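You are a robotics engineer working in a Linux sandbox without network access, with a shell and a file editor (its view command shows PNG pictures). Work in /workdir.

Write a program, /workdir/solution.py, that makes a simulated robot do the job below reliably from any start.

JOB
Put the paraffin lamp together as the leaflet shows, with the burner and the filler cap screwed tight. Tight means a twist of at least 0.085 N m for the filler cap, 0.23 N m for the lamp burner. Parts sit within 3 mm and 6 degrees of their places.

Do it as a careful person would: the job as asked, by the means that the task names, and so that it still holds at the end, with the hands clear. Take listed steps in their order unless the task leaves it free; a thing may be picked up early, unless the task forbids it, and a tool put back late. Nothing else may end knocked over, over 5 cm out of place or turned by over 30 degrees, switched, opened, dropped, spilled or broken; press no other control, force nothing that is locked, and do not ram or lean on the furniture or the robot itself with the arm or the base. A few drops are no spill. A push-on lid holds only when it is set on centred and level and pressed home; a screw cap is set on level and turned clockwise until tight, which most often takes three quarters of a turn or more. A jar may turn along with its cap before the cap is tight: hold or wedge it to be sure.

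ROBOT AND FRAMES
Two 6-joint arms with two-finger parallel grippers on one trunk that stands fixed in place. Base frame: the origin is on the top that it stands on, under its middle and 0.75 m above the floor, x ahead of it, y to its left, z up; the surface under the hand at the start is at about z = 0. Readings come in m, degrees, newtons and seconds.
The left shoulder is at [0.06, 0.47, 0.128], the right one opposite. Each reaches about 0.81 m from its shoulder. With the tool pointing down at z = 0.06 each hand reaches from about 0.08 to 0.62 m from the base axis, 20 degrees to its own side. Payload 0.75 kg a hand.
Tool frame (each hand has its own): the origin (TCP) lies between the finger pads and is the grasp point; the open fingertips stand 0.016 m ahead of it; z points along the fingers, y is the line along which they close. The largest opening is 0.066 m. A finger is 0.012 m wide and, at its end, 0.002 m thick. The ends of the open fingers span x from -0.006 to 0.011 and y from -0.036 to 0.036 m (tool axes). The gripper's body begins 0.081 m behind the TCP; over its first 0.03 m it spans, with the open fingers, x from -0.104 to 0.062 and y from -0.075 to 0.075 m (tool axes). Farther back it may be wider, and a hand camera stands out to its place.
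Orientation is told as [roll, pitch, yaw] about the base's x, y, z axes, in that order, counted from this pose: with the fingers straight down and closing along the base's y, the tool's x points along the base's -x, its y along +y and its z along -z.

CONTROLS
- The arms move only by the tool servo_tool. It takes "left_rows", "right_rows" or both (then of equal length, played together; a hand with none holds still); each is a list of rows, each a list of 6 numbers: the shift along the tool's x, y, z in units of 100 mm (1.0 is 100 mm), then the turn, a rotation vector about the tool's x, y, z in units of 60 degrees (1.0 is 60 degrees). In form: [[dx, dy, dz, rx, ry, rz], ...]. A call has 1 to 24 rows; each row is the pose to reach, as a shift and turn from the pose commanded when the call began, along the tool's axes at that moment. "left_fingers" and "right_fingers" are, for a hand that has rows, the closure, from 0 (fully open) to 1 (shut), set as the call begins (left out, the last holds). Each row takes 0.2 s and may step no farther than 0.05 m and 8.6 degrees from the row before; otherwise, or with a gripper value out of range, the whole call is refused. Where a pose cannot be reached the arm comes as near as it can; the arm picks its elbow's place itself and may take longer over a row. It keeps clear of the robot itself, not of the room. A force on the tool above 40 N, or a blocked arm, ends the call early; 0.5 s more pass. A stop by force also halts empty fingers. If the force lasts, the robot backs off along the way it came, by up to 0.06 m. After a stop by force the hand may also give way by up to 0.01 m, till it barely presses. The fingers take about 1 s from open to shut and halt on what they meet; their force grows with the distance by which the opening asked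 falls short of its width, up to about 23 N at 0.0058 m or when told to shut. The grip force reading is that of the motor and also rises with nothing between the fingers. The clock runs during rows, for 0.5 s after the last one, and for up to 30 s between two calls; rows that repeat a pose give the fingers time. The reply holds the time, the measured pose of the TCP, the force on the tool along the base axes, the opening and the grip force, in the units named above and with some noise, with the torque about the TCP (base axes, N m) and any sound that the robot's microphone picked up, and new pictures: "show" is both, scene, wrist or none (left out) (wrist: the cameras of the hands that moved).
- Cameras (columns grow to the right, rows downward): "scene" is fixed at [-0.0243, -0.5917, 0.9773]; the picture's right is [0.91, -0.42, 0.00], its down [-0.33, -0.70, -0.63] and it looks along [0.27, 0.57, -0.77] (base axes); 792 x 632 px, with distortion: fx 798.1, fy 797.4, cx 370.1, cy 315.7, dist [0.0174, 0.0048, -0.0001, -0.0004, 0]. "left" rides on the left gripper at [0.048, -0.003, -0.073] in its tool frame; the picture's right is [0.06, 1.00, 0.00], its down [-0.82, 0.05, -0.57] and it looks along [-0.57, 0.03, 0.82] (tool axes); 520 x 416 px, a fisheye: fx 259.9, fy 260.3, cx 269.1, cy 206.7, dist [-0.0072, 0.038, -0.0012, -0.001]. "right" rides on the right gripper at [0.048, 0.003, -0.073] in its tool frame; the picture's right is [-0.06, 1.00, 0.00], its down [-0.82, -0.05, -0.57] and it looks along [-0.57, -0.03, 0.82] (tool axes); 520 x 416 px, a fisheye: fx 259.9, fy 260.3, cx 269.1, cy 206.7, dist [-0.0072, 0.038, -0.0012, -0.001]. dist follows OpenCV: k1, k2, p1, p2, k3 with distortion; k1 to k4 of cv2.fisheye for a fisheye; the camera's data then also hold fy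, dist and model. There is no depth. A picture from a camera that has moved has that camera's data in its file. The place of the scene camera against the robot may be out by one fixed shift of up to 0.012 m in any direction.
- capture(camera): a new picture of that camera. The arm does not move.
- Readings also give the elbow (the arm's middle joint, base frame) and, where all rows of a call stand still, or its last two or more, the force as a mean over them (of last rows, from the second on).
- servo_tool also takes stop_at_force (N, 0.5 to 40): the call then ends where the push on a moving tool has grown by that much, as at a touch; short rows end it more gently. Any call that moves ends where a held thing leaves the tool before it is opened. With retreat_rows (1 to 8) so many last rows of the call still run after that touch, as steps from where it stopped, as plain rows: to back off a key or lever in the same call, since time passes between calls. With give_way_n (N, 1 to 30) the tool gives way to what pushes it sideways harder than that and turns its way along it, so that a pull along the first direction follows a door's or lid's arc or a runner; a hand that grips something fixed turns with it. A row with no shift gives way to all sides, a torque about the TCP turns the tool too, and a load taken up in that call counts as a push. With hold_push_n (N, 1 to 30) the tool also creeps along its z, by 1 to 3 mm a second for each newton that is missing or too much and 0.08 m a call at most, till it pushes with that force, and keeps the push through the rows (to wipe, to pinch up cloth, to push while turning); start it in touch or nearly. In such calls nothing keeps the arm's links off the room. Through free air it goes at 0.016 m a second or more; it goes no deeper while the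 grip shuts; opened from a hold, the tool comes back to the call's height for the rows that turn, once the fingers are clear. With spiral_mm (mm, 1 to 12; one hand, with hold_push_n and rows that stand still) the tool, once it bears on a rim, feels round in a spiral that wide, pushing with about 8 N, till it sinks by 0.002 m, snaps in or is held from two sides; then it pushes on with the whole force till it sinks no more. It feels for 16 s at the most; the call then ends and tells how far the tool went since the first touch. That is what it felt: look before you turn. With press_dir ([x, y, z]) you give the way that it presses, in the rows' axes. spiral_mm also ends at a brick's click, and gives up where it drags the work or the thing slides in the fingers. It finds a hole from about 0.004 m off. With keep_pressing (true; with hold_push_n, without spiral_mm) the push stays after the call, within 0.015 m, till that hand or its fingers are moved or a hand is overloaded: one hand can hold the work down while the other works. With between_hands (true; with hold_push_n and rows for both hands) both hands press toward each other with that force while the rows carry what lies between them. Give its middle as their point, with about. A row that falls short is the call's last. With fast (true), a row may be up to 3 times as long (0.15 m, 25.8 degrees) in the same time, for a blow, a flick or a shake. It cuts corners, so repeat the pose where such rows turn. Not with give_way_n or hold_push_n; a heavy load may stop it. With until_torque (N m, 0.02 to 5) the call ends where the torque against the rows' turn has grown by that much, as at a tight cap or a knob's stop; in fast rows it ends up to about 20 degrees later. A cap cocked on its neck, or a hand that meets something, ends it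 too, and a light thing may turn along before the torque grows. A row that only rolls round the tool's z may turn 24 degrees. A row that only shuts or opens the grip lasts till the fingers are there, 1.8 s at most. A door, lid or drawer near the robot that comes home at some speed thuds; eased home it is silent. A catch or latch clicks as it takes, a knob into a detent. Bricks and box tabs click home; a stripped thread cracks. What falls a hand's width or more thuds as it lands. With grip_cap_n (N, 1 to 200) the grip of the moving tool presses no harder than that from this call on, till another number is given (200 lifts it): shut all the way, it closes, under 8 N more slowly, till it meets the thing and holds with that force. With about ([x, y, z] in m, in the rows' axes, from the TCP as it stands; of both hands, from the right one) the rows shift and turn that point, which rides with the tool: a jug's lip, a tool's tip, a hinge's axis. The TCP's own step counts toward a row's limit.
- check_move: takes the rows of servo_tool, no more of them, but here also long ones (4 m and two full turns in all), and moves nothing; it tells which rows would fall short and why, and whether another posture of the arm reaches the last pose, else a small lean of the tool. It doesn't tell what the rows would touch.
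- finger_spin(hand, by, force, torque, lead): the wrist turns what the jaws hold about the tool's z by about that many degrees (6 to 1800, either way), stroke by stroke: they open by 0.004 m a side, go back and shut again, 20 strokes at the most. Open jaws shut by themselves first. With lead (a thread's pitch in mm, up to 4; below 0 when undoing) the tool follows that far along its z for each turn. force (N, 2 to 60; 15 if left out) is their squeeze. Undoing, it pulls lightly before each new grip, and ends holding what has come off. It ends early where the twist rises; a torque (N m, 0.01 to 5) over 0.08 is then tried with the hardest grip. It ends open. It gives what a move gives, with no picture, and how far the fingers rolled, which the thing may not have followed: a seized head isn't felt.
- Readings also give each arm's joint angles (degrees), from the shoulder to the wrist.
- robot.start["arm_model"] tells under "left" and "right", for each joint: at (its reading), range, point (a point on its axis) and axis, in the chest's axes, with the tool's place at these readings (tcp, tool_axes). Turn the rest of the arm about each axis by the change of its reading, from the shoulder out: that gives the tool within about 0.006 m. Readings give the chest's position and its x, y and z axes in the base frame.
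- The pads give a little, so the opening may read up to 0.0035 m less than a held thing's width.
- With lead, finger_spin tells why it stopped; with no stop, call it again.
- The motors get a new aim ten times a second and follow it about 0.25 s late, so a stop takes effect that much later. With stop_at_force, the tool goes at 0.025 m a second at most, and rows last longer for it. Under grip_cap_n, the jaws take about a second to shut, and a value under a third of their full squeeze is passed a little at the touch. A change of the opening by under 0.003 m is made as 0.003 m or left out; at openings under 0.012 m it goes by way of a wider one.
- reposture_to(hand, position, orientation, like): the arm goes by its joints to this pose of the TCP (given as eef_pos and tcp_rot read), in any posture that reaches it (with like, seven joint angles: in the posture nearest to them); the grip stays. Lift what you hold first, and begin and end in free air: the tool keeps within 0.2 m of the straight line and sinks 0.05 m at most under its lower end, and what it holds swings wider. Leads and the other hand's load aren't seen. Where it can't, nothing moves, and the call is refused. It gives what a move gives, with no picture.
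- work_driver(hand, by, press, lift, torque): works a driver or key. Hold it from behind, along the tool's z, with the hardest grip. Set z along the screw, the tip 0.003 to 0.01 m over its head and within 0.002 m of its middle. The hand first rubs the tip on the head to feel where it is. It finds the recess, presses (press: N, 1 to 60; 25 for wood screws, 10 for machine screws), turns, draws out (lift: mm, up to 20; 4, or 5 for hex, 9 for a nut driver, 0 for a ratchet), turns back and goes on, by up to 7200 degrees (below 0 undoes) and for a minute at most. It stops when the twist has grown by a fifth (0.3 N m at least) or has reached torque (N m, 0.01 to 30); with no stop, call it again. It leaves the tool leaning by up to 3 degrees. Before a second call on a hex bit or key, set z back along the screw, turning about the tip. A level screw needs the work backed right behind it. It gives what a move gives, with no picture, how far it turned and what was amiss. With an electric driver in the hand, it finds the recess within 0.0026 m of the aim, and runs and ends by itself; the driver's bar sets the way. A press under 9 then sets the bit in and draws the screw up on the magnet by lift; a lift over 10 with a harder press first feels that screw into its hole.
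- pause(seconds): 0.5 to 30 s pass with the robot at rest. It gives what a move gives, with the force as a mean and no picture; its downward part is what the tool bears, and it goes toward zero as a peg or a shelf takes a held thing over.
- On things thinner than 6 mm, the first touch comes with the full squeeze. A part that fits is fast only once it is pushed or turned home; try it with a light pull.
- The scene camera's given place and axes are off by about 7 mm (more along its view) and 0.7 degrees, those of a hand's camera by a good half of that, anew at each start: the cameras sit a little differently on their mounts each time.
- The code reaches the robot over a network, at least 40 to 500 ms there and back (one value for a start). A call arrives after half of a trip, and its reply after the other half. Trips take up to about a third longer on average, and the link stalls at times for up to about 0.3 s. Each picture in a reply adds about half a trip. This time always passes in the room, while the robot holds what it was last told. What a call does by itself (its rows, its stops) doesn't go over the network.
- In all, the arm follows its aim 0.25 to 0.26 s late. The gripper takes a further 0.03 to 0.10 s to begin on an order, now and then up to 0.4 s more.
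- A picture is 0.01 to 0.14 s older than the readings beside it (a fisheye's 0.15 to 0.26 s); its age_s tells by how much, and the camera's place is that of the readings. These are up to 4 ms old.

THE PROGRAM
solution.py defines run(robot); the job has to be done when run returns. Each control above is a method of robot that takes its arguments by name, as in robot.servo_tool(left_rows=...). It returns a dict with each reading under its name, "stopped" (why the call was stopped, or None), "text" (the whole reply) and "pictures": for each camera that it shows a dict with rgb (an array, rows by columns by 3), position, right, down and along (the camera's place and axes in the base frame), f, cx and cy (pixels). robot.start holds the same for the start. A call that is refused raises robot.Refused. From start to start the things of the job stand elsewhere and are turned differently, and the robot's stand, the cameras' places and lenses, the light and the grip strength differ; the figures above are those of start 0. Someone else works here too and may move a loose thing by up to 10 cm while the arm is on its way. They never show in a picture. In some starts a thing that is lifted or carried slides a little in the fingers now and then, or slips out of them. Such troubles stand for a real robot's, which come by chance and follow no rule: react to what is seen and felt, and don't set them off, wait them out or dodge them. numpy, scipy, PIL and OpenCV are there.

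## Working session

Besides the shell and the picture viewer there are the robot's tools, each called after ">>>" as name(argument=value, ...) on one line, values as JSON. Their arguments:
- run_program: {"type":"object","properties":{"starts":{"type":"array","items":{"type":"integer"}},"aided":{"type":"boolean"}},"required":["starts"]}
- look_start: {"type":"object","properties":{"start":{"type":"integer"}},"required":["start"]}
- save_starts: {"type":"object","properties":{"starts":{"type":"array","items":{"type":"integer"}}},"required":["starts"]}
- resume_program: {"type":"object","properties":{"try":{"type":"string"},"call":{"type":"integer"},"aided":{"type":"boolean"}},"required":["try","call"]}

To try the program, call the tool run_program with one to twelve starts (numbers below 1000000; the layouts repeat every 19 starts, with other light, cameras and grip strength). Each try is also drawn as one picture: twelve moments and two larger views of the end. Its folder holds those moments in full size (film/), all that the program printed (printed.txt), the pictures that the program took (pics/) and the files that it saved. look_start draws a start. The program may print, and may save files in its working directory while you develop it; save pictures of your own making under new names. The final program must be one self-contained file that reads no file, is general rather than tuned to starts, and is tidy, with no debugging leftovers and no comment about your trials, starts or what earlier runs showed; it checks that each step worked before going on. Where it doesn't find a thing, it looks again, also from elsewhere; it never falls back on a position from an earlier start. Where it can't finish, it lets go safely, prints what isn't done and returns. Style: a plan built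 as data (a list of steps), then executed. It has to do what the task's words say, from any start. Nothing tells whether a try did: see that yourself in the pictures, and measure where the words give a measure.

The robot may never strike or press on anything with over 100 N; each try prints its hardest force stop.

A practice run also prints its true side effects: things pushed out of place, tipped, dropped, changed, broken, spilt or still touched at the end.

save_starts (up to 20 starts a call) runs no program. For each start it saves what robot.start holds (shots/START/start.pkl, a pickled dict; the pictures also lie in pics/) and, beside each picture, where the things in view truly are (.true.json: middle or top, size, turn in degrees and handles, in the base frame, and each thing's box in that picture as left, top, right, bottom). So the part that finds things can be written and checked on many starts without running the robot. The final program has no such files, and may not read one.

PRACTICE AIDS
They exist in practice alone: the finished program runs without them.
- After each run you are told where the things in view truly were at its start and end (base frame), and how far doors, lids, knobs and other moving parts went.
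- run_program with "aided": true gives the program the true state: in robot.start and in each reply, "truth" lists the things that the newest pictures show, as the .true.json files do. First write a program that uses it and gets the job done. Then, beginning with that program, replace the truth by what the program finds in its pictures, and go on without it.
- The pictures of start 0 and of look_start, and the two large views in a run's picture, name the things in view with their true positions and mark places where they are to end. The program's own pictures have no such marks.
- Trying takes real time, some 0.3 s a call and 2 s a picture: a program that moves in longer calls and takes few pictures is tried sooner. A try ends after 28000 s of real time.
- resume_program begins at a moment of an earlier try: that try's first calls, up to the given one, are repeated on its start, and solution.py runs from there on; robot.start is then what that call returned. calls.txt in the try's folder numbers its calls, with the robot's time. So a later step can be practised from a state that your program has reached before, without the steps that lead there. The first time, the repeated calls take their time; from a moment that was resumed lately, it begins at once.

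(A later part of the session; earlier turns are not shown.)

```bash
cd /workdir && ls -la . src dev && wc -l src/*
```

```text
.:
total 76
drwxr-xr-x 10 agent agent  4096 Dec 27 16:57 .
drwxr-xr-x 22 root  root   4096 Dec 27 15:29 ..
drwxr-xr-x  2 agent agent  4096 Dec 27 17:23 dev
-rwxr-xr-x  1 agent agent   130 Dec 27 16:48 mk.sh
drwxr-xr-x  3 agent agent  4096 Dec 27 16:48 old
drwxr-xr-x  2 agent agent  4096 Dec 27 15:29 pics
drwxr-xr-x 36 agent agent  4096 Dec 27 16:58 runs
drwxr-xr-x 21 agent agent  4096 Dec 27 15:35 shots
-rw-r--r--  1 agent agent   900 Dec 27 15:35 show_truth.py
-rw-r--r--  1 agent agent 23042 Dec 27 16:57 solution.py
drwxr-xr-x  2 agent agent  4096 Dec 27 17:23 src
drwxr-xr-x  3 agent agent  4096 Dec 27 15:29 start0
drwxr-xr-x  2 agent agent  4096 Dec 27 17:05 tmp

dev:
total 176
drwxr-xr-x  2 agent agent 4096 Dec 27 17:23 .
drwxr-xr-x 10 agent agent 4096 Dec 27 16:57 ..
-rw-r--r--  1 agent agent 1624 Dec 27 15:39 arm1.py
-rw-r--r--  1 agent agent 1265 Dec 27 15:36 base0.py
-rw-r--r--  1 agent agent 4244 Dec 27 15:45 edge.py
-rw-r--r--  1 agent agent  910 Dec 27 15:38 fitkin.py
-rw-r--r--  1 agent agent 2157 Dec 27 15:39 kin.py
-rw-r--r--  1 agent agent  412 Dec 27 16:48 lib.py
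-rw-r--r--  1 agent agent 1133 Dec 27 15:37 mont.py
-rw-r--r--  1 agent agent 1221 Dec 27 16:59 nl.py
-rw-r--r--  1 agent agent 1064 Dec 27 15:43 plot.py
-rw-r--r--  1 agent agent 2401 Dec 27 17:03 sf.py
-rw-r--r--  1 agent agent 3385 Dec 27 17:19 sf2.py
-rw-r--r--  1 agent agent 6004 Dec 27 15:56 shapefit.py
-rw-r--r--  1 agent agent 1652 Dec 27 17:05 shapes_try.py
-rw-r--r--  1 agent agent  475 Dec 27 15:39 t1.py
-rw-r--r--  1 agent agent 1614 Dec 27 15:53 t10.py
-rw-r--r--  1 agent agent 2771 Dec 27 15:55 t11.py
-rw-r--r--  1 agent agent 1293 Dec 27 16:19 t12.py
-rw-r--r--  1 agent agent  354 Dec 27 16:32 t13.py
-rw-r--r--  1 agent agent  284 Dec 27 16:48 t14.py
-rw-r--r--  1 agent agent  629 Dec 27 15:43 t2.py
-rw-r--r--  1 agent agent  398 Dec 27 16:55 t20.py
-rw-r--r--  1 agent agent 3129 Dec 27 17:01 t21.py
-rw-r--r--  1 agent agent 1950 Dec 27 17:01 t22.py
-rw-r--r--  1 agent agent 1054 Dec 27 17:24 t23.py
-rw-r--r--  1 agent agent  425 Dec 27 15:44 t3.py
-rw-r--r--  1 agent agent  594 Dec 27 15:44 t4.py
-rw-r--r--  1 agent agent  471 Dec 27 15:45 t5.py
-rw-r--r--  1 agent agent 3987 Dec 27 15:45 t6.py
-rw-r--r--  1 agent agent 1634 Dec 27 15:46 t7.py
-rw-r--r--  1 agent agent 1675 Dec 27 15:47 t8.py
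-rw-r--r--  1 agent agent  811 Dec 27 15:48 t9.py
-rw-r--r--  1 agent agent  700 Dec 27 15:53 tags.py
-rw-r--r--  1 agent agent 1949 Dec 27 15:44 vis0.py
-rw-r--r--  1 agent agent 3743 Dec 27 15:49 x1.py
-rw-r--r--  1 agent agent  705 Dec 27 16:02 x2.py
-rw-r--r--  1 agent agent 1511 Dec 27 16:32 x3.py
-rw-r--r--  1 agent agent 3561 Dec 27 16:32 x_arm.py
-rw-r--r--  1 agent agent  590 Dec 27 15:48 x_cal0.py
-rw-r--r--  1 agent agent 3329 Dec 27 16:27 x_com.py
-rw-r--r--  1 agent agent  749 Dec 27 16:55 y_survey.py

src:
total 76
drwxr-xr-x  2 agent agent  4096 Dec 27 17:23 .
drwxr-xr-x 10 agent agent  4096 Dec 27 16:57 ..
-rw-r--r--  1 agent agent  2675 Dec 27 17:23 10_geom.py
-rw-r--r--  1 agent agent  4888 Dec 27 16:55 20_kin.py
-rw-r--r--  1 agent agent  6999 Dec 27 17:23 30_shapes.py
-rw-r--r--  1 agent agent  1834 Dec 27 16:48 35_robot_shapes.py
-rw-r--r--  1 agent agent  1985 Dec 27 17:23 37_part_shapes.py
-rw-r--r--  1 agent agent  9738 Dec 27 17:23 40_view.py
-rw-r--r--  1 agent agent  4758 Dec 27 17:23 45_belief.py
-rw-r--r--  1 agent agent 11456 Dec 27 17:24 50_find.py
-rw-r--r--  1 agent agent  5627 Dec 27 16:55 60_arm.py
  107 src/10_geom.py
  112 src/20_kin.py
  154 src/30_shapes.py
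   32 src/35_robot_shapes.py
   26 src/37_part_shapes.py
  205 src/40_view.py
  101 src/45_belief.py
  215 src/50_find.py
  115 src/60_arm.py
 1067 total
```

```bash
cd /workdir && cat src/10_geom.py src/20_kin.py src/30_shapes.py
```

```text
from functools import cached_property

import cv2
import numpy as np
from scipy import ndimage as ndi
from scipy.spatial import ConvexHull
from scipy.spatial.transform import Rotation

MM = 1e-3
DEG = np.pi / 180
EX, EY, EZ = np.eye(3)
DOWN = np.diag([-1.0, 1.0, -1.0])


# ---------------------------------------------------------------- geometry

def norm(v):
    return np.sqrt(np.square(v).sum(-1))


def unit(v):
    v = np.asarray(v, float)
    return v / (norm(v)[..., None] + 1e-12)


def wrap(a):
    return (a + np.pi) % (2 * np.pi) - np.pi


def rx(a):
    c, s = np.cos(a), np.sin(a)
    return np.array([[1, 0, 0], [0, c, -s], [0, s, c]])


def ry(a):
    c, s = np.cos(a), np.sin(a)
    return np.array([[c, 0, s], [0, 1, 0], [-s, 0, c]])


def rz(a):
    c, s = np.cos(a), np.sin(a)
    return np.array([[c, -s, 0], [s, c, 0], [0, 0, 1]])


def exp(v):
    return cv2.Rodrigues(np.array(v, float))[0]


def log(R):
    return Rotation.from_matrix(R).as_rotvec()


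def swing(a, b):
    """The least rotation that turns direction a into direction b."""
    a, b = unit(a), unit(b)
    axis = np.cross(a, b)
    if norm(axis) < 1e-9:
        axis = np.cross(a, EX if abs(a[0]) < 0.9 else EY) * 1e-9
    return exp(unit(axis * 1e6) * np.arctan2(norm(axis), a @ b))


def angle(a, b):
    return np.arccos(np.clip(unit(a) @ unit(b), -1, 1))


class Pose:
    """A rigid transform: position p and axes R."""

    def __init__(self, p=(0, 0, 0), R=None):
        self.p = np.array(p, float)
        self.R = np.eye(3) if R is None else np.array(R, float)

    def __mul__(self, other):
        return Pose(self.p + self.R @ other.p, self.R @ other.R)

    def __call__(self, points):
        return np.asarray(points, float) @ self.R.T + self.p

    @property
    def z(self):
        return self.R[:, 2]

    def inv(self):
        return Pose(-self.R.T @ self.p, self.R.T)

    def local(self, points):
        return (np.asarray(points, float) - self.p) @ self.R

    def shifted(self, d):
        return Pose(self.p + d, self.R)

    def nudged(self, d):
        """Shifted by d[:3] and turned about its origin by d[3:], in the outer axes."""
        return Pose(self.p + d[:3], exp(d[3:]) @ self.R)

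    def to(self, other):
        return np.r_[other.p - self.p, log(other.R @ self.R.T)]


def carried(J, lever):
    """Shifts and turns (the columns of J) as they move a point at the end of a lever."""
    return np.vstack([J[:3] + np.cross(J[3:].T, lever).T, J[3:]])


def tool_axes(heading, lean=0.0, spin=0.0):
    """Fingers leaning from straight down toward a heading, then rolled about themselves."""
    return rz(heading) @ ry(-lean) @ DOWN @ rz(spin)


# ---------------------------------------------------------------- arm kinematics

UPPER_ARM = np.array([0.05955, 0.0, 0.3])
FOREARM, HAND = 0.3, 0.1997
LOW = np.array([-170, -98, 32, -168, -99, -170]) * DEG
HIGH = np.array([170, 64, 172, 168, 121, 170]) * DEG


class Kinematics:
    """One arm as it is read, and as it truly stands once its errors are estimated.

    The state holds the errors: 6 joint offsets, the base's shift (3) and tilt (2), 4 sags
    under gravity, 4 link lengths, and a shift (3) and turn (3) of the tool that hold only
    near the present posture.
    """

    SPREAD = np.r_[np.array([1.5, 1.2, 1.2, 2, 2, 3.5]) * DEG, 6 * MM, 6 * MM, 3 * MM, 0.3 * DEG, 0.3 * DEG,
                   np.array([0.08, 0.12, 0.4, 0.4]) * DEG, [0.7 * MM] * 4, [0.6 * MM] * 3, [0.15 * DEG] * 3]
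    PASSING = slice(19, 25)

    def __init__(self, shoulder, signs):
        self.shoulder, self.signs = shoulder, signs
        self.state, self.q = np.zeros(len(self.SPREAD)), np.zeros(6)

    def nudge(self, step):
        self.state = self.state + step

    def chain(self, q, e=np.zeros(len(SPREAD))):
        """The tool's pose, and a point on and the direction of each joint's axis."""
        q = q * self.signs
        A = rx(e[9]) @ ry(e[10]) @ rz(q[0])
        B = A @ ry(q[1])
        C = B @ ry(q[2])
        D = C @ rz(q[3])
        E = D @ ry(q[4])
        base = self.shoulder + e[6:9]
        elbow = base + B @ (UPPER_ARM + [e[15], 0, e[16]])
        wrist = elbow + C[:, 2] * (FOREARM + e[17])
        axes = np.array([A[:, 2], B[:, 1], C[:, 1], D[:, 2], E[:, 1], E[:, 2]])
        return (Pose(wrist + E[:, 2] * (HAND + e[18]), E @ rz(q[5])),
                np.array([base, base, elbow, wrist, wrist, wrist]), axes * self.signs[:, None])

    def read(self, q):
        return self.chain(q)[0]

    def gravity(self, q):
        """Rough torque of the arm's weight on each joint."""
        tool, at, axes = self.chain(q)
        torque = np.zeros(6)
        for mass, centre, last in ((0.8, (at[1] + at[2]) / 2, 2), (0.75, (at[2] + at[3]) / 2, 3),
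                                   (1.0, (at[3] + tool.p) / 2, 6)):
            arm = centre - at[:last]
            torque[:last] += 9.81 * mass * (arm[:, 0] * axes[:last, 1] - arm[:, 1] * axes[:last, 0])
        return torque

    def true_chain(self, q):
        e = self.state
        tool, at, axes = self.chain(q + e[:6] + np.r_[0, e[11:15], 0] * self.gravity(q), e)
        return tool.nudged(e[self.PASSING]), at, axes

    def tool(self, q):
        return self.true_chain(q)[0]

    @property
    def pose(self):
        return self.tool(self.q)

    def motion(self):
        """The tool's true pose, and how it shifts and turns with each error."""
        tool, at, axes = self.true_chain(self.q)
        J = np.zeros((6, len(self.state)))
        J[:3, :6], J[3:, :6] = np.cross(axes, tool.p - at).T, axes.T
        J[:3, 6:9] = np.eye(3)
        J[:3, 9:11], J[3:, 9:11] = np.cross([EX, EY], tool.p - at[0]).T, np.eye(3)[:, :2]
        J[:, 11:15] = J[:, 1:5] * self.gravity(self.q)[1:5]
        link = rz(self.q[0] * self.signs[0]) @ ry(self.q[1])
        J[:3, 15:19] = np.c_[link[:, 0], link[:, 2], unit(at[3] - at[2]), tool.z]
        J[:, self.PASSING] = np.eye(6)
        return tool, {self: J}

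    def solve_read(self, pose, near):
        """Joint readings at which the tool reads as this pose, or None."""
        w = pose.p - pose.z * HAND - self.shoulder
        reach, upper = np.hypot(w[0], w[1]), norm(UPPER_ARM)
        c = (w @ w - upper ** 2 - FOREARM ** 2) / (2 * upper * FOREARM)
        if abs(c) >= 1:
            return None
        bend, crank = np.arccos(c), np.arctan2(UPPER_ARM[0], UPPER_ARM[2])
        q0 = np.arctan2(w[1], w[0])
        q1 = np.arctan2(reach, w[2]) - crank - np.arctan2(FOREARM * np.sin(bend), upper + FOREARM * c)
        M = (rz(q0) @ ry(q1 + bend + crank)).T @ pose.R
        q3, q4, q5 = (np.arctan2(M[1, 2], M[0, 2]), np.arccos(np.clip(M[2, 2], -1, 1)),
                      np.arctan2(M[2, 1], -M[2, 0]))
        both = np.array([[q0, q1, bend + crank, q3, q4, q5],
                         [q0, q1, bend + crank, wrap(q3 + np.pi), -q4, wrap(q5 + np.pi)]]) * self.signs
        return both[np.argmin(np.abs(both - near)[:, 3:5] @ [1, 0.5])]

    def solve(self, pose, near=np.zeros(6), slack=0.0):
        """Joint readings that truly put the tool at this pose, or None beyond the limits."""
        q = self.solve_read(pose, near)
        for _ in range(4):
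            if q is None:
                return None
            tool = self.tool(q)
            if norm(tool.p - pose.p) + 0.1 * np.abs(tool.R - pose.R).max() < 0.05 * MM:
                break
            q = self.solve_read(pose * tool.inv() * self.read(q), q)
        if q is None or np.any(q < LOW - slack) or np.any(q > HIGH + slack):
            return None
        return q


# ---------------------------------------------------------------- solids

class Lathe:
    """A solid of revolution about z; its outline (r, z in mm) runs anticlockwise."""

    def __init__(self, tint, outline, at=(0, 0, 0)):
        self.tint, self.at = tint, np.array(at) * MM
        self.P = np.array(outline, float) * MM
        self.D = np.roll(self.P, -1, 0) - self.P
        self.N = unit(self.D[:, ::-1] * [1, -1])
        self.sharp = (self.N * np.roll(self.N, 1, 0)).sum(1) < np.cos(35 * DEG)
        (_, low), (radius, high) = self.P.min(0), self.P.max(0)
        self.middle, self.size = self.at + [0, 0, (low + high) / 2], np.hypot(radius, (high - low) / 2)
        self.table = None

    def hit(self, o, d):
        """How far each ray from o goes before it meets the surface."""
        o = o - self.at
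        (r0, z0), (dr, dz) = self.P.T, self.D.T
        dz = np.where(np.abs(dz) < 1e-5, 1e-5, dz)
        e, f = r0 + dr / dz * (o[2] - z0), dr / dz * d[:, 2:]
        a = d[:, :1] ** 2 + d[:, 1:2] ** 2 - f * f + 1e-18
        b = o[0] * d[:, :1] + o[1] * d[:, 1:2] - e * f
        disc = b * b - a * (o[0] ** 2 + o[1] ** 2 - e * e)
        root = np.sqrt(np.maximum(disc, 0))
        t = np.stack([-b - root, -b + root]) / a
        u = (o[2] + t * d[:, 2:] - z0) / dz
        return np.where((disc >= 0) & (u >= 0) & (u <= 1) & (t > 0), t, np.inf).min((0, 2))

    def edges(self, o, step):
        """Points and tangents of the creases and limbs that face an eye at o."""
        o = o - self.at
        rho = max(np.hypot(o[0], o[1]), 1e-9)
        where, turn, limb = [], [], []
        for i in np.flatnonzero(self.P[:, 0] > 0):
            (r, z), N = self.P[i], self.N[[i - 1, i]]
            n = int(max(2 * np.pi * r / step, 12))
            a = (np.arange(n) + 0.5) * 2 * np.pi / n
            front = N[:, :1] * (rho * np.cos(a) - r) + N[:, 1:] * (o[2] - z) > 0
            a = a[(front[0] != front[1]) | (self.sharp[i] & front[0])]
            where.append(np.full(len(a), float(i)))
            turn.append(a)
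            limb.append(np.zeros(len(a), bool))
        for j in np.flatnonzero(self.N[:, 0] > 0.02):
            r, z = self.P[j]
            c = (r - self.N[j, 1] * (o[2] - z) / self.N[j, 0]) / rho
            if abs(c) < 1:
                n = int(max(1, norm(self.D[j]) / step + 0.5))
                where.append(np.tile(j + (np.arange(n) + 0.5) / n, 2))
                turn.append(np.repeat([np.arccos(c), -np.arccos(c)], n))
                limb.append(np.ones(2 * n, bool))
        where, limb = np.concatenate(where), np.concatenate(limb)
        turn = np.concatenate(turn) + np.arctan2(o[1], o[0])
        i = where.astype(int)
        (r, z), along = (self.P[i] + (where - i)[:, None] * self.D[i]).T, unit(self.D[i])
        c, s = np.cos(turn), np.sin(turn)
        T = np.where(limb[:, None], np.c_[along[:, 0] * c, along[:, 0] * s, along[:, 1]], np.c_[-s, c, 0 * c])
        return np.c_[r * c, r * s, z] + self.at, T

    def surface(self, step):
        points = []
        for p, d in zip(self.P, self.D):
            n = int(norm(d) / step) + 1
            for r, z in p + d * np.arange(n)[:, None] / n:
                a = np.linspace(0, 2 * np.pi, int(2 * np.pi * r / step + 0.9), endpoint=False)
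                points.append(np.c_[r * np.cos(a), r * np.sin(a), z + 0 * a])
        return np.vstack(points) + self.at

    def distance(self, X):
        """Signed distance of points from the surface."""
        if self.table is None:
            r, z = np.meshgrid(np.arange(240) * 0.5 * MM, np.arange(-80, 420) * 0.5 * MM, indexing="ij")
            Q = np.stack([r, z], -1)[:, :, None] - self.P
            u = np.clip((Q * self.D).sum(-1) / (self.D ** 2).sum(1), 0, 1)
            gap = norm(Q - u[..., None] * self.D).min(-1)
            v = Q[..., 1] / np.where(self.D[:, 1] == 0, 1e-12, self.D[:, 1])
            inside = ((v >= 0) & (v < 1) & (v * self.D[:, 0] > Q[..., 0])).sum(-1) % 2 == 1
            self.table = np.where(inside, -gap, gap)
        X = X - self.at
        cell = np.c_[np.hypot(X[:, 0], X[:, 1]), X[:, 2] + 40 * MM] / (0.5 * MM)
        i, j = np.clip(np.rint(cell), 0, np.array(self.table.shape) - 1).astype(int).T
        return self.table[i, j]


class Convex:
    """The convex hull of some corners (mm)."""

    def __init__(self, tint, corners):
        self.tint, self.corners = tint, np.array(corners, float) * MM
        self.hull = ConvexHull(self.corners)
        self.planes = np.unique(self.hull.equations.round(7), axis=0)
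        self.middle = (self.corners.min(0) + self.corners.max(0)) / 2
        self.size = norm(self.corners - self.middle).max()

    def hit(self, o, d):
        inside = 1.5 * MM * (self.tint == "robot") - (self.planes[:, :3] @ o + self.planes[:, 3])
        rate = d @ self.planes[:, :3].T
        t = inside / np.where(np.abs(rate) < 1e-12, 1e-12, rate)
        enter = np.where(rate < 0, t, -np.inf).max(1)
        leave = np.where(rate < 0, np.inf, t).min(1)
        return np.where((enter < leave) & (enter > 0), enter, np.inf)

    def edges(self, o, step):
        """Points and tangents of the silhouette, clockwise as the eye sees it."""
        front = self.hull.equations @ np.r_[o, 1] > 0
        lines = []
        for face, k in zip(*np.nonzero(front[:, None] & ~front[self.hull.neighbors])):
            a, b = self.corners[np.delete(self.hull.simplices[face], k)]
            lines.append((a, b) if np.cross(a - o, b - o) @ (self.middle - o) > 0 else (b, a))
        return along_lines(lines, step)

    def surface(self, step):
        points = []
        for a, b, c in self.corners[self.hull.simplices]:
            n = int(max(norm(b - a), norm(c - a), norm(c - b)) / step) + 1
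            points += [a + (b - a) * i / n + (c - a) * j / n for i in range(n + 1) for j in range(n + 1 - i)]
        points = np.vstack([self.corners, points])
        thinned = points[np.unique(np.rint(points / step), axis=0, return_index=True)[1]]
        return np.unique(np.vstack([self.corners, thinned]), axis=0)

    def distance(self, X):
        return (X @ self.planes[:, :3].T + self.planes[:, 3]).max(1)


class Lines:
    """Straight edges that hide nothing."""

    def __init__(self, lines):
        self.tint, self.lines, self.middle, self.size = "robot", lines, np.mean(lines, (0, 1)), 0.05

    def hit(self, o, d):
        return np.inf

    def edges(self, o, step):
        return along_lines(self.lines, step)


def box(xs, ys, zs, tint="robot"):
    return Convex(tint, [(x, y, z) for x in xs for y in ys for z in zs])


def tube(tint, inner, outer, low, high, at=(0, 0, 0)):
    return Lathe(tint, [(inner, low), (outer, low), (outer, high), (inner, high)], at)


def along_lines(lines, step):
    X, T = [np.zeros((0, 3))], [np.zeros((0, 3))]
    for a, b in lines:
        n = int(norm(b - a) / step)
        X.append(np.linspace(a, b, n + 2)[1:-1])
        T.append(np.tile(unit(b - a), (n, 1)))
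    return np.vstack(X), np.vstack(T)
```

```bash
cd /workdir && cat src/35_robot_shapes.py src/37_part_shapes.py src/40_view.py
```

```text
# ---------------------------------------------------------------- the robot's shape

FINGER = [(-2, 0, 15.5), (7.4, 0, 15.5), (-2, 2.7, 15.5), (7.4, 2.7, 15.5), (-24, 6, -43), (20.5, 6, -43),
          (-24, 27, -43), (20, 27, -43)]
KNUCKLE = [(x, y, z) for x, z in ((-24, -43), (20.5, -43), (-30, -60), (30, -54), (-24, -82), (24, -82))
           for y in (6, 28)]
FINGERS = [(side, Convex("robot", np.array(piece) * [1, side, 1])) for side in (-1, 1) for piece in (FINGER, KNUCKLE)]
FINGER_LINES = np.array([[(-2.0, 0, 15.5), (-25.9, 6.65, -50)], [(-2.0, 0, 15.5), (7.4, 0, 15.5)],
                         [(7.4, 2.65, 15.5), (15.7, 19.6, -25)]]) * MM
PADS = np.array([2.7, 0, 13]) * MM
WIDEST = 66.1 * MM
PALM = [box((-36, 34), (-75, 75), (-122, -81)), box((-106, -36), (-25, 25), (-140, -81)),
        box((30, 64), (-16, 16), (-108, -79)), box((-36, 36), (-36, 36), (-225, -122))]
LINKS = [box((-30, 30), (-40, 40), (-35, 300)), box((-30, 80), (-45, 45), (0, 335)),
         box((-205, 105), (-105, 105), (-128, -105)), box((-65, 65), (-65, 65), (-105, 25))]
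POST = [box((-50, 50), (-50, 50), (0, 85)),
        Convex("robot", [(x + back, y, z) for x in (-20, 20) for y in (-20, 20) for back, z in ((0, 85), (-150, 600))])]


def finger_solids(tool, opening):
    return [(solid, tool * Pose([0, side * opening / 2, 0])) for side, solid in FINGERS]


def link_solids(tool, at, axes):
    """Palm, forearm, upper arm and base, from the joints' points and axes."""
    y, fore, upper = axes[1], unit(at[3] - at[2]), unit(at[2] - at[1])
    upper = exp(y * -np.arctan2(UPPER_ARM[0], UPPER_ARM[2])) @ upper
    poses = [Pose(at[2], np.c_[np.cross(y, fore), y, fore]), Pose(at[1], np.c_[np.cross(y, upper), y, upper]),
             Pose(at[0]), Pose(at[0])]
    return [(solid, tool) for solid in PALM] + list(zip(LINKS, poses))


# ---------------------------------------------------------------- the shapes of the job's things

BOARD_TOP = 12 * MM
BOARD = [box((-150, 150), (-370, 370), (0, 12), "green")]
HOLDER = [tube("wood", 6.5, 12.5, 0, 12)]
FONT = [Lathe("blue", [(0, 43), (16.7, 43), (34.6, 46.6), (55.3, 56.3), (65.4, 66.5), (70.2, 79.2), (71.1, 97),
                       (66.4, 108), (0, 108)]),
        Lathe("dark", [(0, 0), (63, 0), (63, 4.5), (44, 13), (25.4, 22.4), (16.7, 27.5), (16.7, 43), (0, 43)]),
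        tube("brass", 17.4, 20.6, 108, 116), tube("brass", 6.4, 10.8, 108, 165),
        tube("brass", 4, 7.7, 108, 120.4, at=(52, 0, 0))]
CAP = [Lathe("brass", [(0, 11.3), (8.5, 11.3), (8.5, 0), (12.2, 0), (12.2, 13.2), (11.3, 14), (0, 14)])]
WICK = [tube("white", 12, 14.9, 20, 53), tube("brass", 12.3, 15.1, 0, 20)]
BURNER = [Lathe("brass", [(16.1, 13), (17.8, 9.4), (22.3, 9.4), (22.3, 0), (25.3, 0), (25.3, 31), (34, 31), (34, 34),
                          (28.8, 34), (28.8, 50), (26.3, 50), (26.3, 34), (16.1, 34)])]
SPREADER = [Lathe("brass", [(0, 0), (4.5, 0), (5.7, 2.3), (5.7, 20), (12, 20), (12, 32.4), (10.7, 35), (0, 35)])]
RING = [Lathe("brass", [(61.2, 16.3), (71.2, 16.3), (71.2, 28), (68.8, 28), (68.8, 19), (61.2, 19)]),
        tube("brass", 30.1, 34.5, 0, 11),
        *(Convex("brass", np.array([(x, y, z + up) for x, z in ((34, 6), (61, 15)) for y in (-2.5, 2.5)
                                    for up in (0, 3)]) @ rz(turn * DEG).T) for turn in (30, 150, 270))]
CHIMNEY = [Lathe("glass", [(23.3, 0), (25, 0), (25, 12.5), (26.2, 24), (28.4, 33.5), (28.5, 44), (28.2, 54),
                           (23.9, 63.7), (19.7, 77.3), (19.6, 134), (17.7, 134), (17.7, 77.3), (26.3, 54),
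                           (26.3, 33.5), (23.3, 12.5)])]
SHADE = [Lathe("white", [(63.3, 0), (65.8, 0), (66.1, 13.5), (63.7, 28.4), (56.7, 44.1), (45.8, 55.7), (36.2, 61.4),
                         (29.8, 64.1), (29.8, 80), (26.6, 80), (26.6, 61.8), (42, 54), (54.5, 42), (61, 27)])]


# ---------------------------------------------------------------- bodies and pictures

class Body:
    """Some solids; the state is their pose on a parent: an arm, another body, or the room (None)."""

    def __init__(self, name, solids, state=None, parent=None):
        self.name, self.solids, self.state, self.parent = name, solids, state, parent

    @cached_property
    def points(self):
        return np.vstack([solid.surface(max(4 * MM, solid.size / 9)) for solid in self.solids])

    @cached_property
    def middle(self):
        return EZ * self.points[:, 2].max() / 2

    def nudge(self, step):
        self.state = self.state.nudged(step)

    @property
    def pose(self):
        return self.parent.pose * self.state if self.parent else self.state

    def motion(self):
        """The pose, and how it shifts and turns with each state on which it depends."""
        outer, links = self.parent.motion() if self.parent else (Pose(), {})
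        pose = outer * self.state
        links = {item: carried(J, pose.p - outer.p) for item, J in links.items()}
        return pose, {**links, self: np.kron(np.eye(2), outer.R)}


def placed(bodies):
    return [(solid, pose) for body in bodies for pose in [body.pose] for solid in body.solids]


def camera_pose(picture):
    u, _, v = np.linalg.svd(np.array([picture["right"], picture["down"], picture["along"]]).T)
    return Pose(picture["position"], u @ v)


def sample(image, uv):
    """Bilinear values of an image at pixels (rows, columns, 2)."""
    return cv2.remap(image, uv.astype(np.float32), None, cv2.INTER_LINEAR, borderMode=cv2.BORDER_REPLICATE)


def blur(image, width):
    return cv2.GaussianBlur(image, (0, 0), width)


class View:
    """A picture with its lens, its camera, and the robot's solids that screen parts of it."""

    TONES = np.float32([[0.25, 0.25, 0.25], [-1, 1, 0], [0, -0.7, 0.7]])
    TURNS = 8

    def __init__(self, picture, camera):
        self.camera, self.riders = camera, []
        self.f = np.array([picture["f"], picture.get("fy", picture["f"])])
        self.c = np.array([picture["cx"], picture["cy"]])
        self.k = np.r_[picture.get("dist", []), np.zeros(5)]
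        self.fisheye = picture.get("model") == "fisheye"
        self.rgb = blur(np.float32(picture["rgb"]), 0.8) + 12
        self.size = np.array(self.rgb.shape[1::-1])
        self.gx, self.gy = (cv2.Sobel(self.rgb, -1, x, 1 - x, scale=1 / 8) for x in (1, 0))
        self.fields = {}

    def screen(self, solids):
        back = self.camera.pose.inv()
        self.riders = [(solid, back * pose) for solid, pose in solids]

    @property
    def screens(self):
        camera = self.camera.pose
        return [(solid, camera * pose) for solid, pose in self.riders]

    def freeze(self):
        self.camera = Body("camera", [], self.camera.pose)

    def pixels(self, Y):
        """Where points given in the camera's axes appear."""
        k = self.k
        if self.fisheye:
            r = np.hypot(Y[..., 0], Y[..., 1]) + 1e-12
            t = np.minimum(np.arctan2(r, Y[..., 2]), 1.6)
            u = t * t
            gain = t * (1 + u * (k[0] + u * (k[1] + u * (k[2] + u * k[3])))) / r
            return Y[..., :2] * gain[..., None] * self.f + self.c
        x, y = (Y[..., i] / np.maximum(Y[..., 2], 1e-3) for i in (0, 1))
        u = np.minimum(x * x + y * y, 2)
        gain = 1 + u * (k[0] + u * (k[1] + u * k[4]))
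        return np.stack([x * gain + 2 * k[2] * x * y + k[3] * (u + 2 * x * x),
                         y * gain + k[2] * (u + 2 * y * y) + 2 * k[3] * x * y], -1) * self.f + self.c

    def project(self, X):
        return self.pixels(self.camera.pose.local(X))

    def rays(self, uv):
        d, k = (np.asarray(uv, float) - self.c) / self.f, self.k
        r = norm(d) + 1e-12
        t = np.linspace(0, 1.5, 400)
        if self.fisheye:
            t = np.interp(r, t * np.polyval([k[3], k[2], k[1], k[0], 1], t * t), t)
        else:
            t = np.arctan(np.interp(r, t * np.polyval([k[4], k[1], k[0], 1], t * t), t))
        return np.concatenate([d * (np.sin(t) / r)[..., None], np.cos(t)[..., None]], -1) @ self.camera.pose.R.T

    def covers(self, uv, rim=3):
        inside = np.all((uv > rim) & (uv < self.size - 1 - rim), -1)
        return inside & (norm((uv - self.c) / self.f) < 1.08)

    def depth(self, rays, solids):
        """How far each ray from the camera goes before it meets one of these placed solids."""
        eye, far = self.camera.pose.p, np.full(len(rays), np.inf)
        for solid, pose in solids:
            to = pose(solid.middle) - eye
            near = np.flatnonzero(rays @ to > np.sqrt(max(to @ to - (solid.size + 3 * MM) ** 2, 0)) - 0.05 * solid.size)
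            if len(near):
                far[near] = np.minimum(far[near], solid.hit(pose.local(eye), rays[near] @ pose.R))
        return far

    def sees(self, X, solids):
        """Which points are in the picture and hidden neither by the robot nor by these solids."""
        seen = self.covers(self.project(X))
        to = X[seen] - self.camera.pose.p
        seen[seen] = self.depth(unit(to), self.screens + solids) > norm(to) - 1.5 * MM
        return seen

    def field(self, green, level):
        """For each pixel and direction of a normal, how much edge lies within about 2 ** level pixels."""
        if (green, level) not in self.fields:
            if level:
                wide = cv2.dilate(self.field(green, level - 1), np.ones((3, 3)))
                self.fields[green, level] = cv2.pyrDown(wide)
            else:
                self.fields[green, level] = np.dstack([self.ridges(green, turn * np.pi / self.TURNS)
                                                       for turn in range(self.TURNS * (1 + green))])
        return self.fields[green, level]

    def ridges(self, green, turn):
        if "tones" not in self.fields:
            self.fields["tones"] = [cv2.transform(g / blur(self.rgb, 2), self.TONES) for g in (self.gx, self.gy)]
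        (gx, gy), c, s = self.fields["tones"], float(np.cos(turn)), float(np.sin(turn))
        across, along = contrast(gx * c + gy * s, green), contrast(gy * c - gx * s, False)
        edge = np.maximum(across - along * (0.3 if green else 0.8), 0)
        edge = np.maximum(edge - blur(edge, 3) - 0.002, 0)
        return edge / (edge + 0.015)


def contrast(change, green):
    """The size of a change of tones; for a green thing, only that of leaving green."""
    return np.maximum(-change[..., 1], 0) if green else np.sqrt(np.einsum("...i,...i", change, change))


class Outline:
    """The edges of a body that one view can see."""

    def __init__(self, view, body, others, gap=3.0):
        self.view, self.body = view, body
        self.green = body.solids[0].tint == "green"
        self.faint = 0.004 if body.solids[0].tint == "glass" else 0.01
        pose = body.pose
        eye = pose.local(view.camera.pose.p)
        self.scale = view.f[0] / max(norm(eye - body.solids[0].middle), 0.05)
        self.gap = max(gap, body.solids[0].size * self.scale / 70)
        X, T = (np.vstack(a) for a in zip(*(solid.edges(eye, self.gap / self.scale) for solid in body.solids)))
        shortening = norm(np.cross(T, unit(X - eye)))
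        kept = np.diff(np.floor(np.cumsum(shortening)), prepend=0) > 0
        kept[kept] = view.sees(pose(X[kept]), placed([body] + [other for other in others if other is not body]))
        self.X, self.T = X[kept], T[kept]

    def locate(self, belief):
        """Project the edges, and tell how their pixels move with the belief's states."""
        (pose, moves), (camera, turns) = self.body.motion(), self.view.camera.motion()
        X = pose(self.X)
        self.uv = self.view.pixels(camera.local(X))
        slope = (self.view.pixels(camera.local(X[:, None] + np.eye(3) * 1e-5)) - self.uv[:, None]) * 1e5
        self.along = unit(np.einsum("ni,nij->nj", self.T @ pose.R.T, slope))
        self.normal = self.along[:, ::-1] * [1, -1]
        slope = slope.transpose(0, 2, 1)
        shift = belief.stacked(moves) - carried(belief.stacked(turns), pose.p - camera.p)
        return np.concatenate([slope, np.cross((X - pose.p)[:, None], slope)], 2) @ shift

    def merit(self, uv, level):
        """How much edge lies under the points, for each set of their pixels."""
        field = self.view.field(self.green, level)
        turn = np.rint(np.arctan2(self.normal[:, 1], self.normal[:, 0]) * View.TURNS / np.pi).astype(int)
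        u, v = np.clip(np.rint(uv / 2 ** level), 0, np.array(field.shape[1::-1]) - 1).astype(int).T
        return field[v, u, turn[:, None] % field.shape[2]].sum(0)

    def nearest(self, sigma):
        """For each point, the offset of the likeliest edge along its normal, and its weight."""
        view, steps = self.view, np.arange(-10, 10.1) / 2
        uv = self.uv[:, None] + self.normal[:, None] * steps[:, None]
        level = sample(view.rgb, uv).mean(1, keepdims=True)
        gx, gy = (sample(g, uv) / level @ View.TONES.T for g in (view.gx, view.gy))
        across, along = (contrast(gx * d[:, :1, None] + gy * d[:, 1:, None], green)
                         for d, green in ((self.normal, self.green), (self.along, False)))
        a, b, c = across[:, :-2], across[:, 1:-1], across[:, 2:]
        clear = np.clip(b - along[:, 1:-1] * (0.4 if self.green else 1.2) - self.faint / 2, 0, None)
        merit = ((b >= a) & (b > c)) * np.sqrt(clear) * np.exp(-(steps[1:-1] / sigma) ** 2 / 4.5)
        at = np.arange(len(b)), merit.argmax(1)
        offset = steps[1:-1][at[1]] + 0.25 * (a - c)[at] / np.minimum((a - 2 * b + c)[at], -1e-9)
        return offset, (merit[at] > 0) * np.minimum(clear[at] / (3 * self.faint), 1) / (1 + (offset / sigma) ** 2) ** 2
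```

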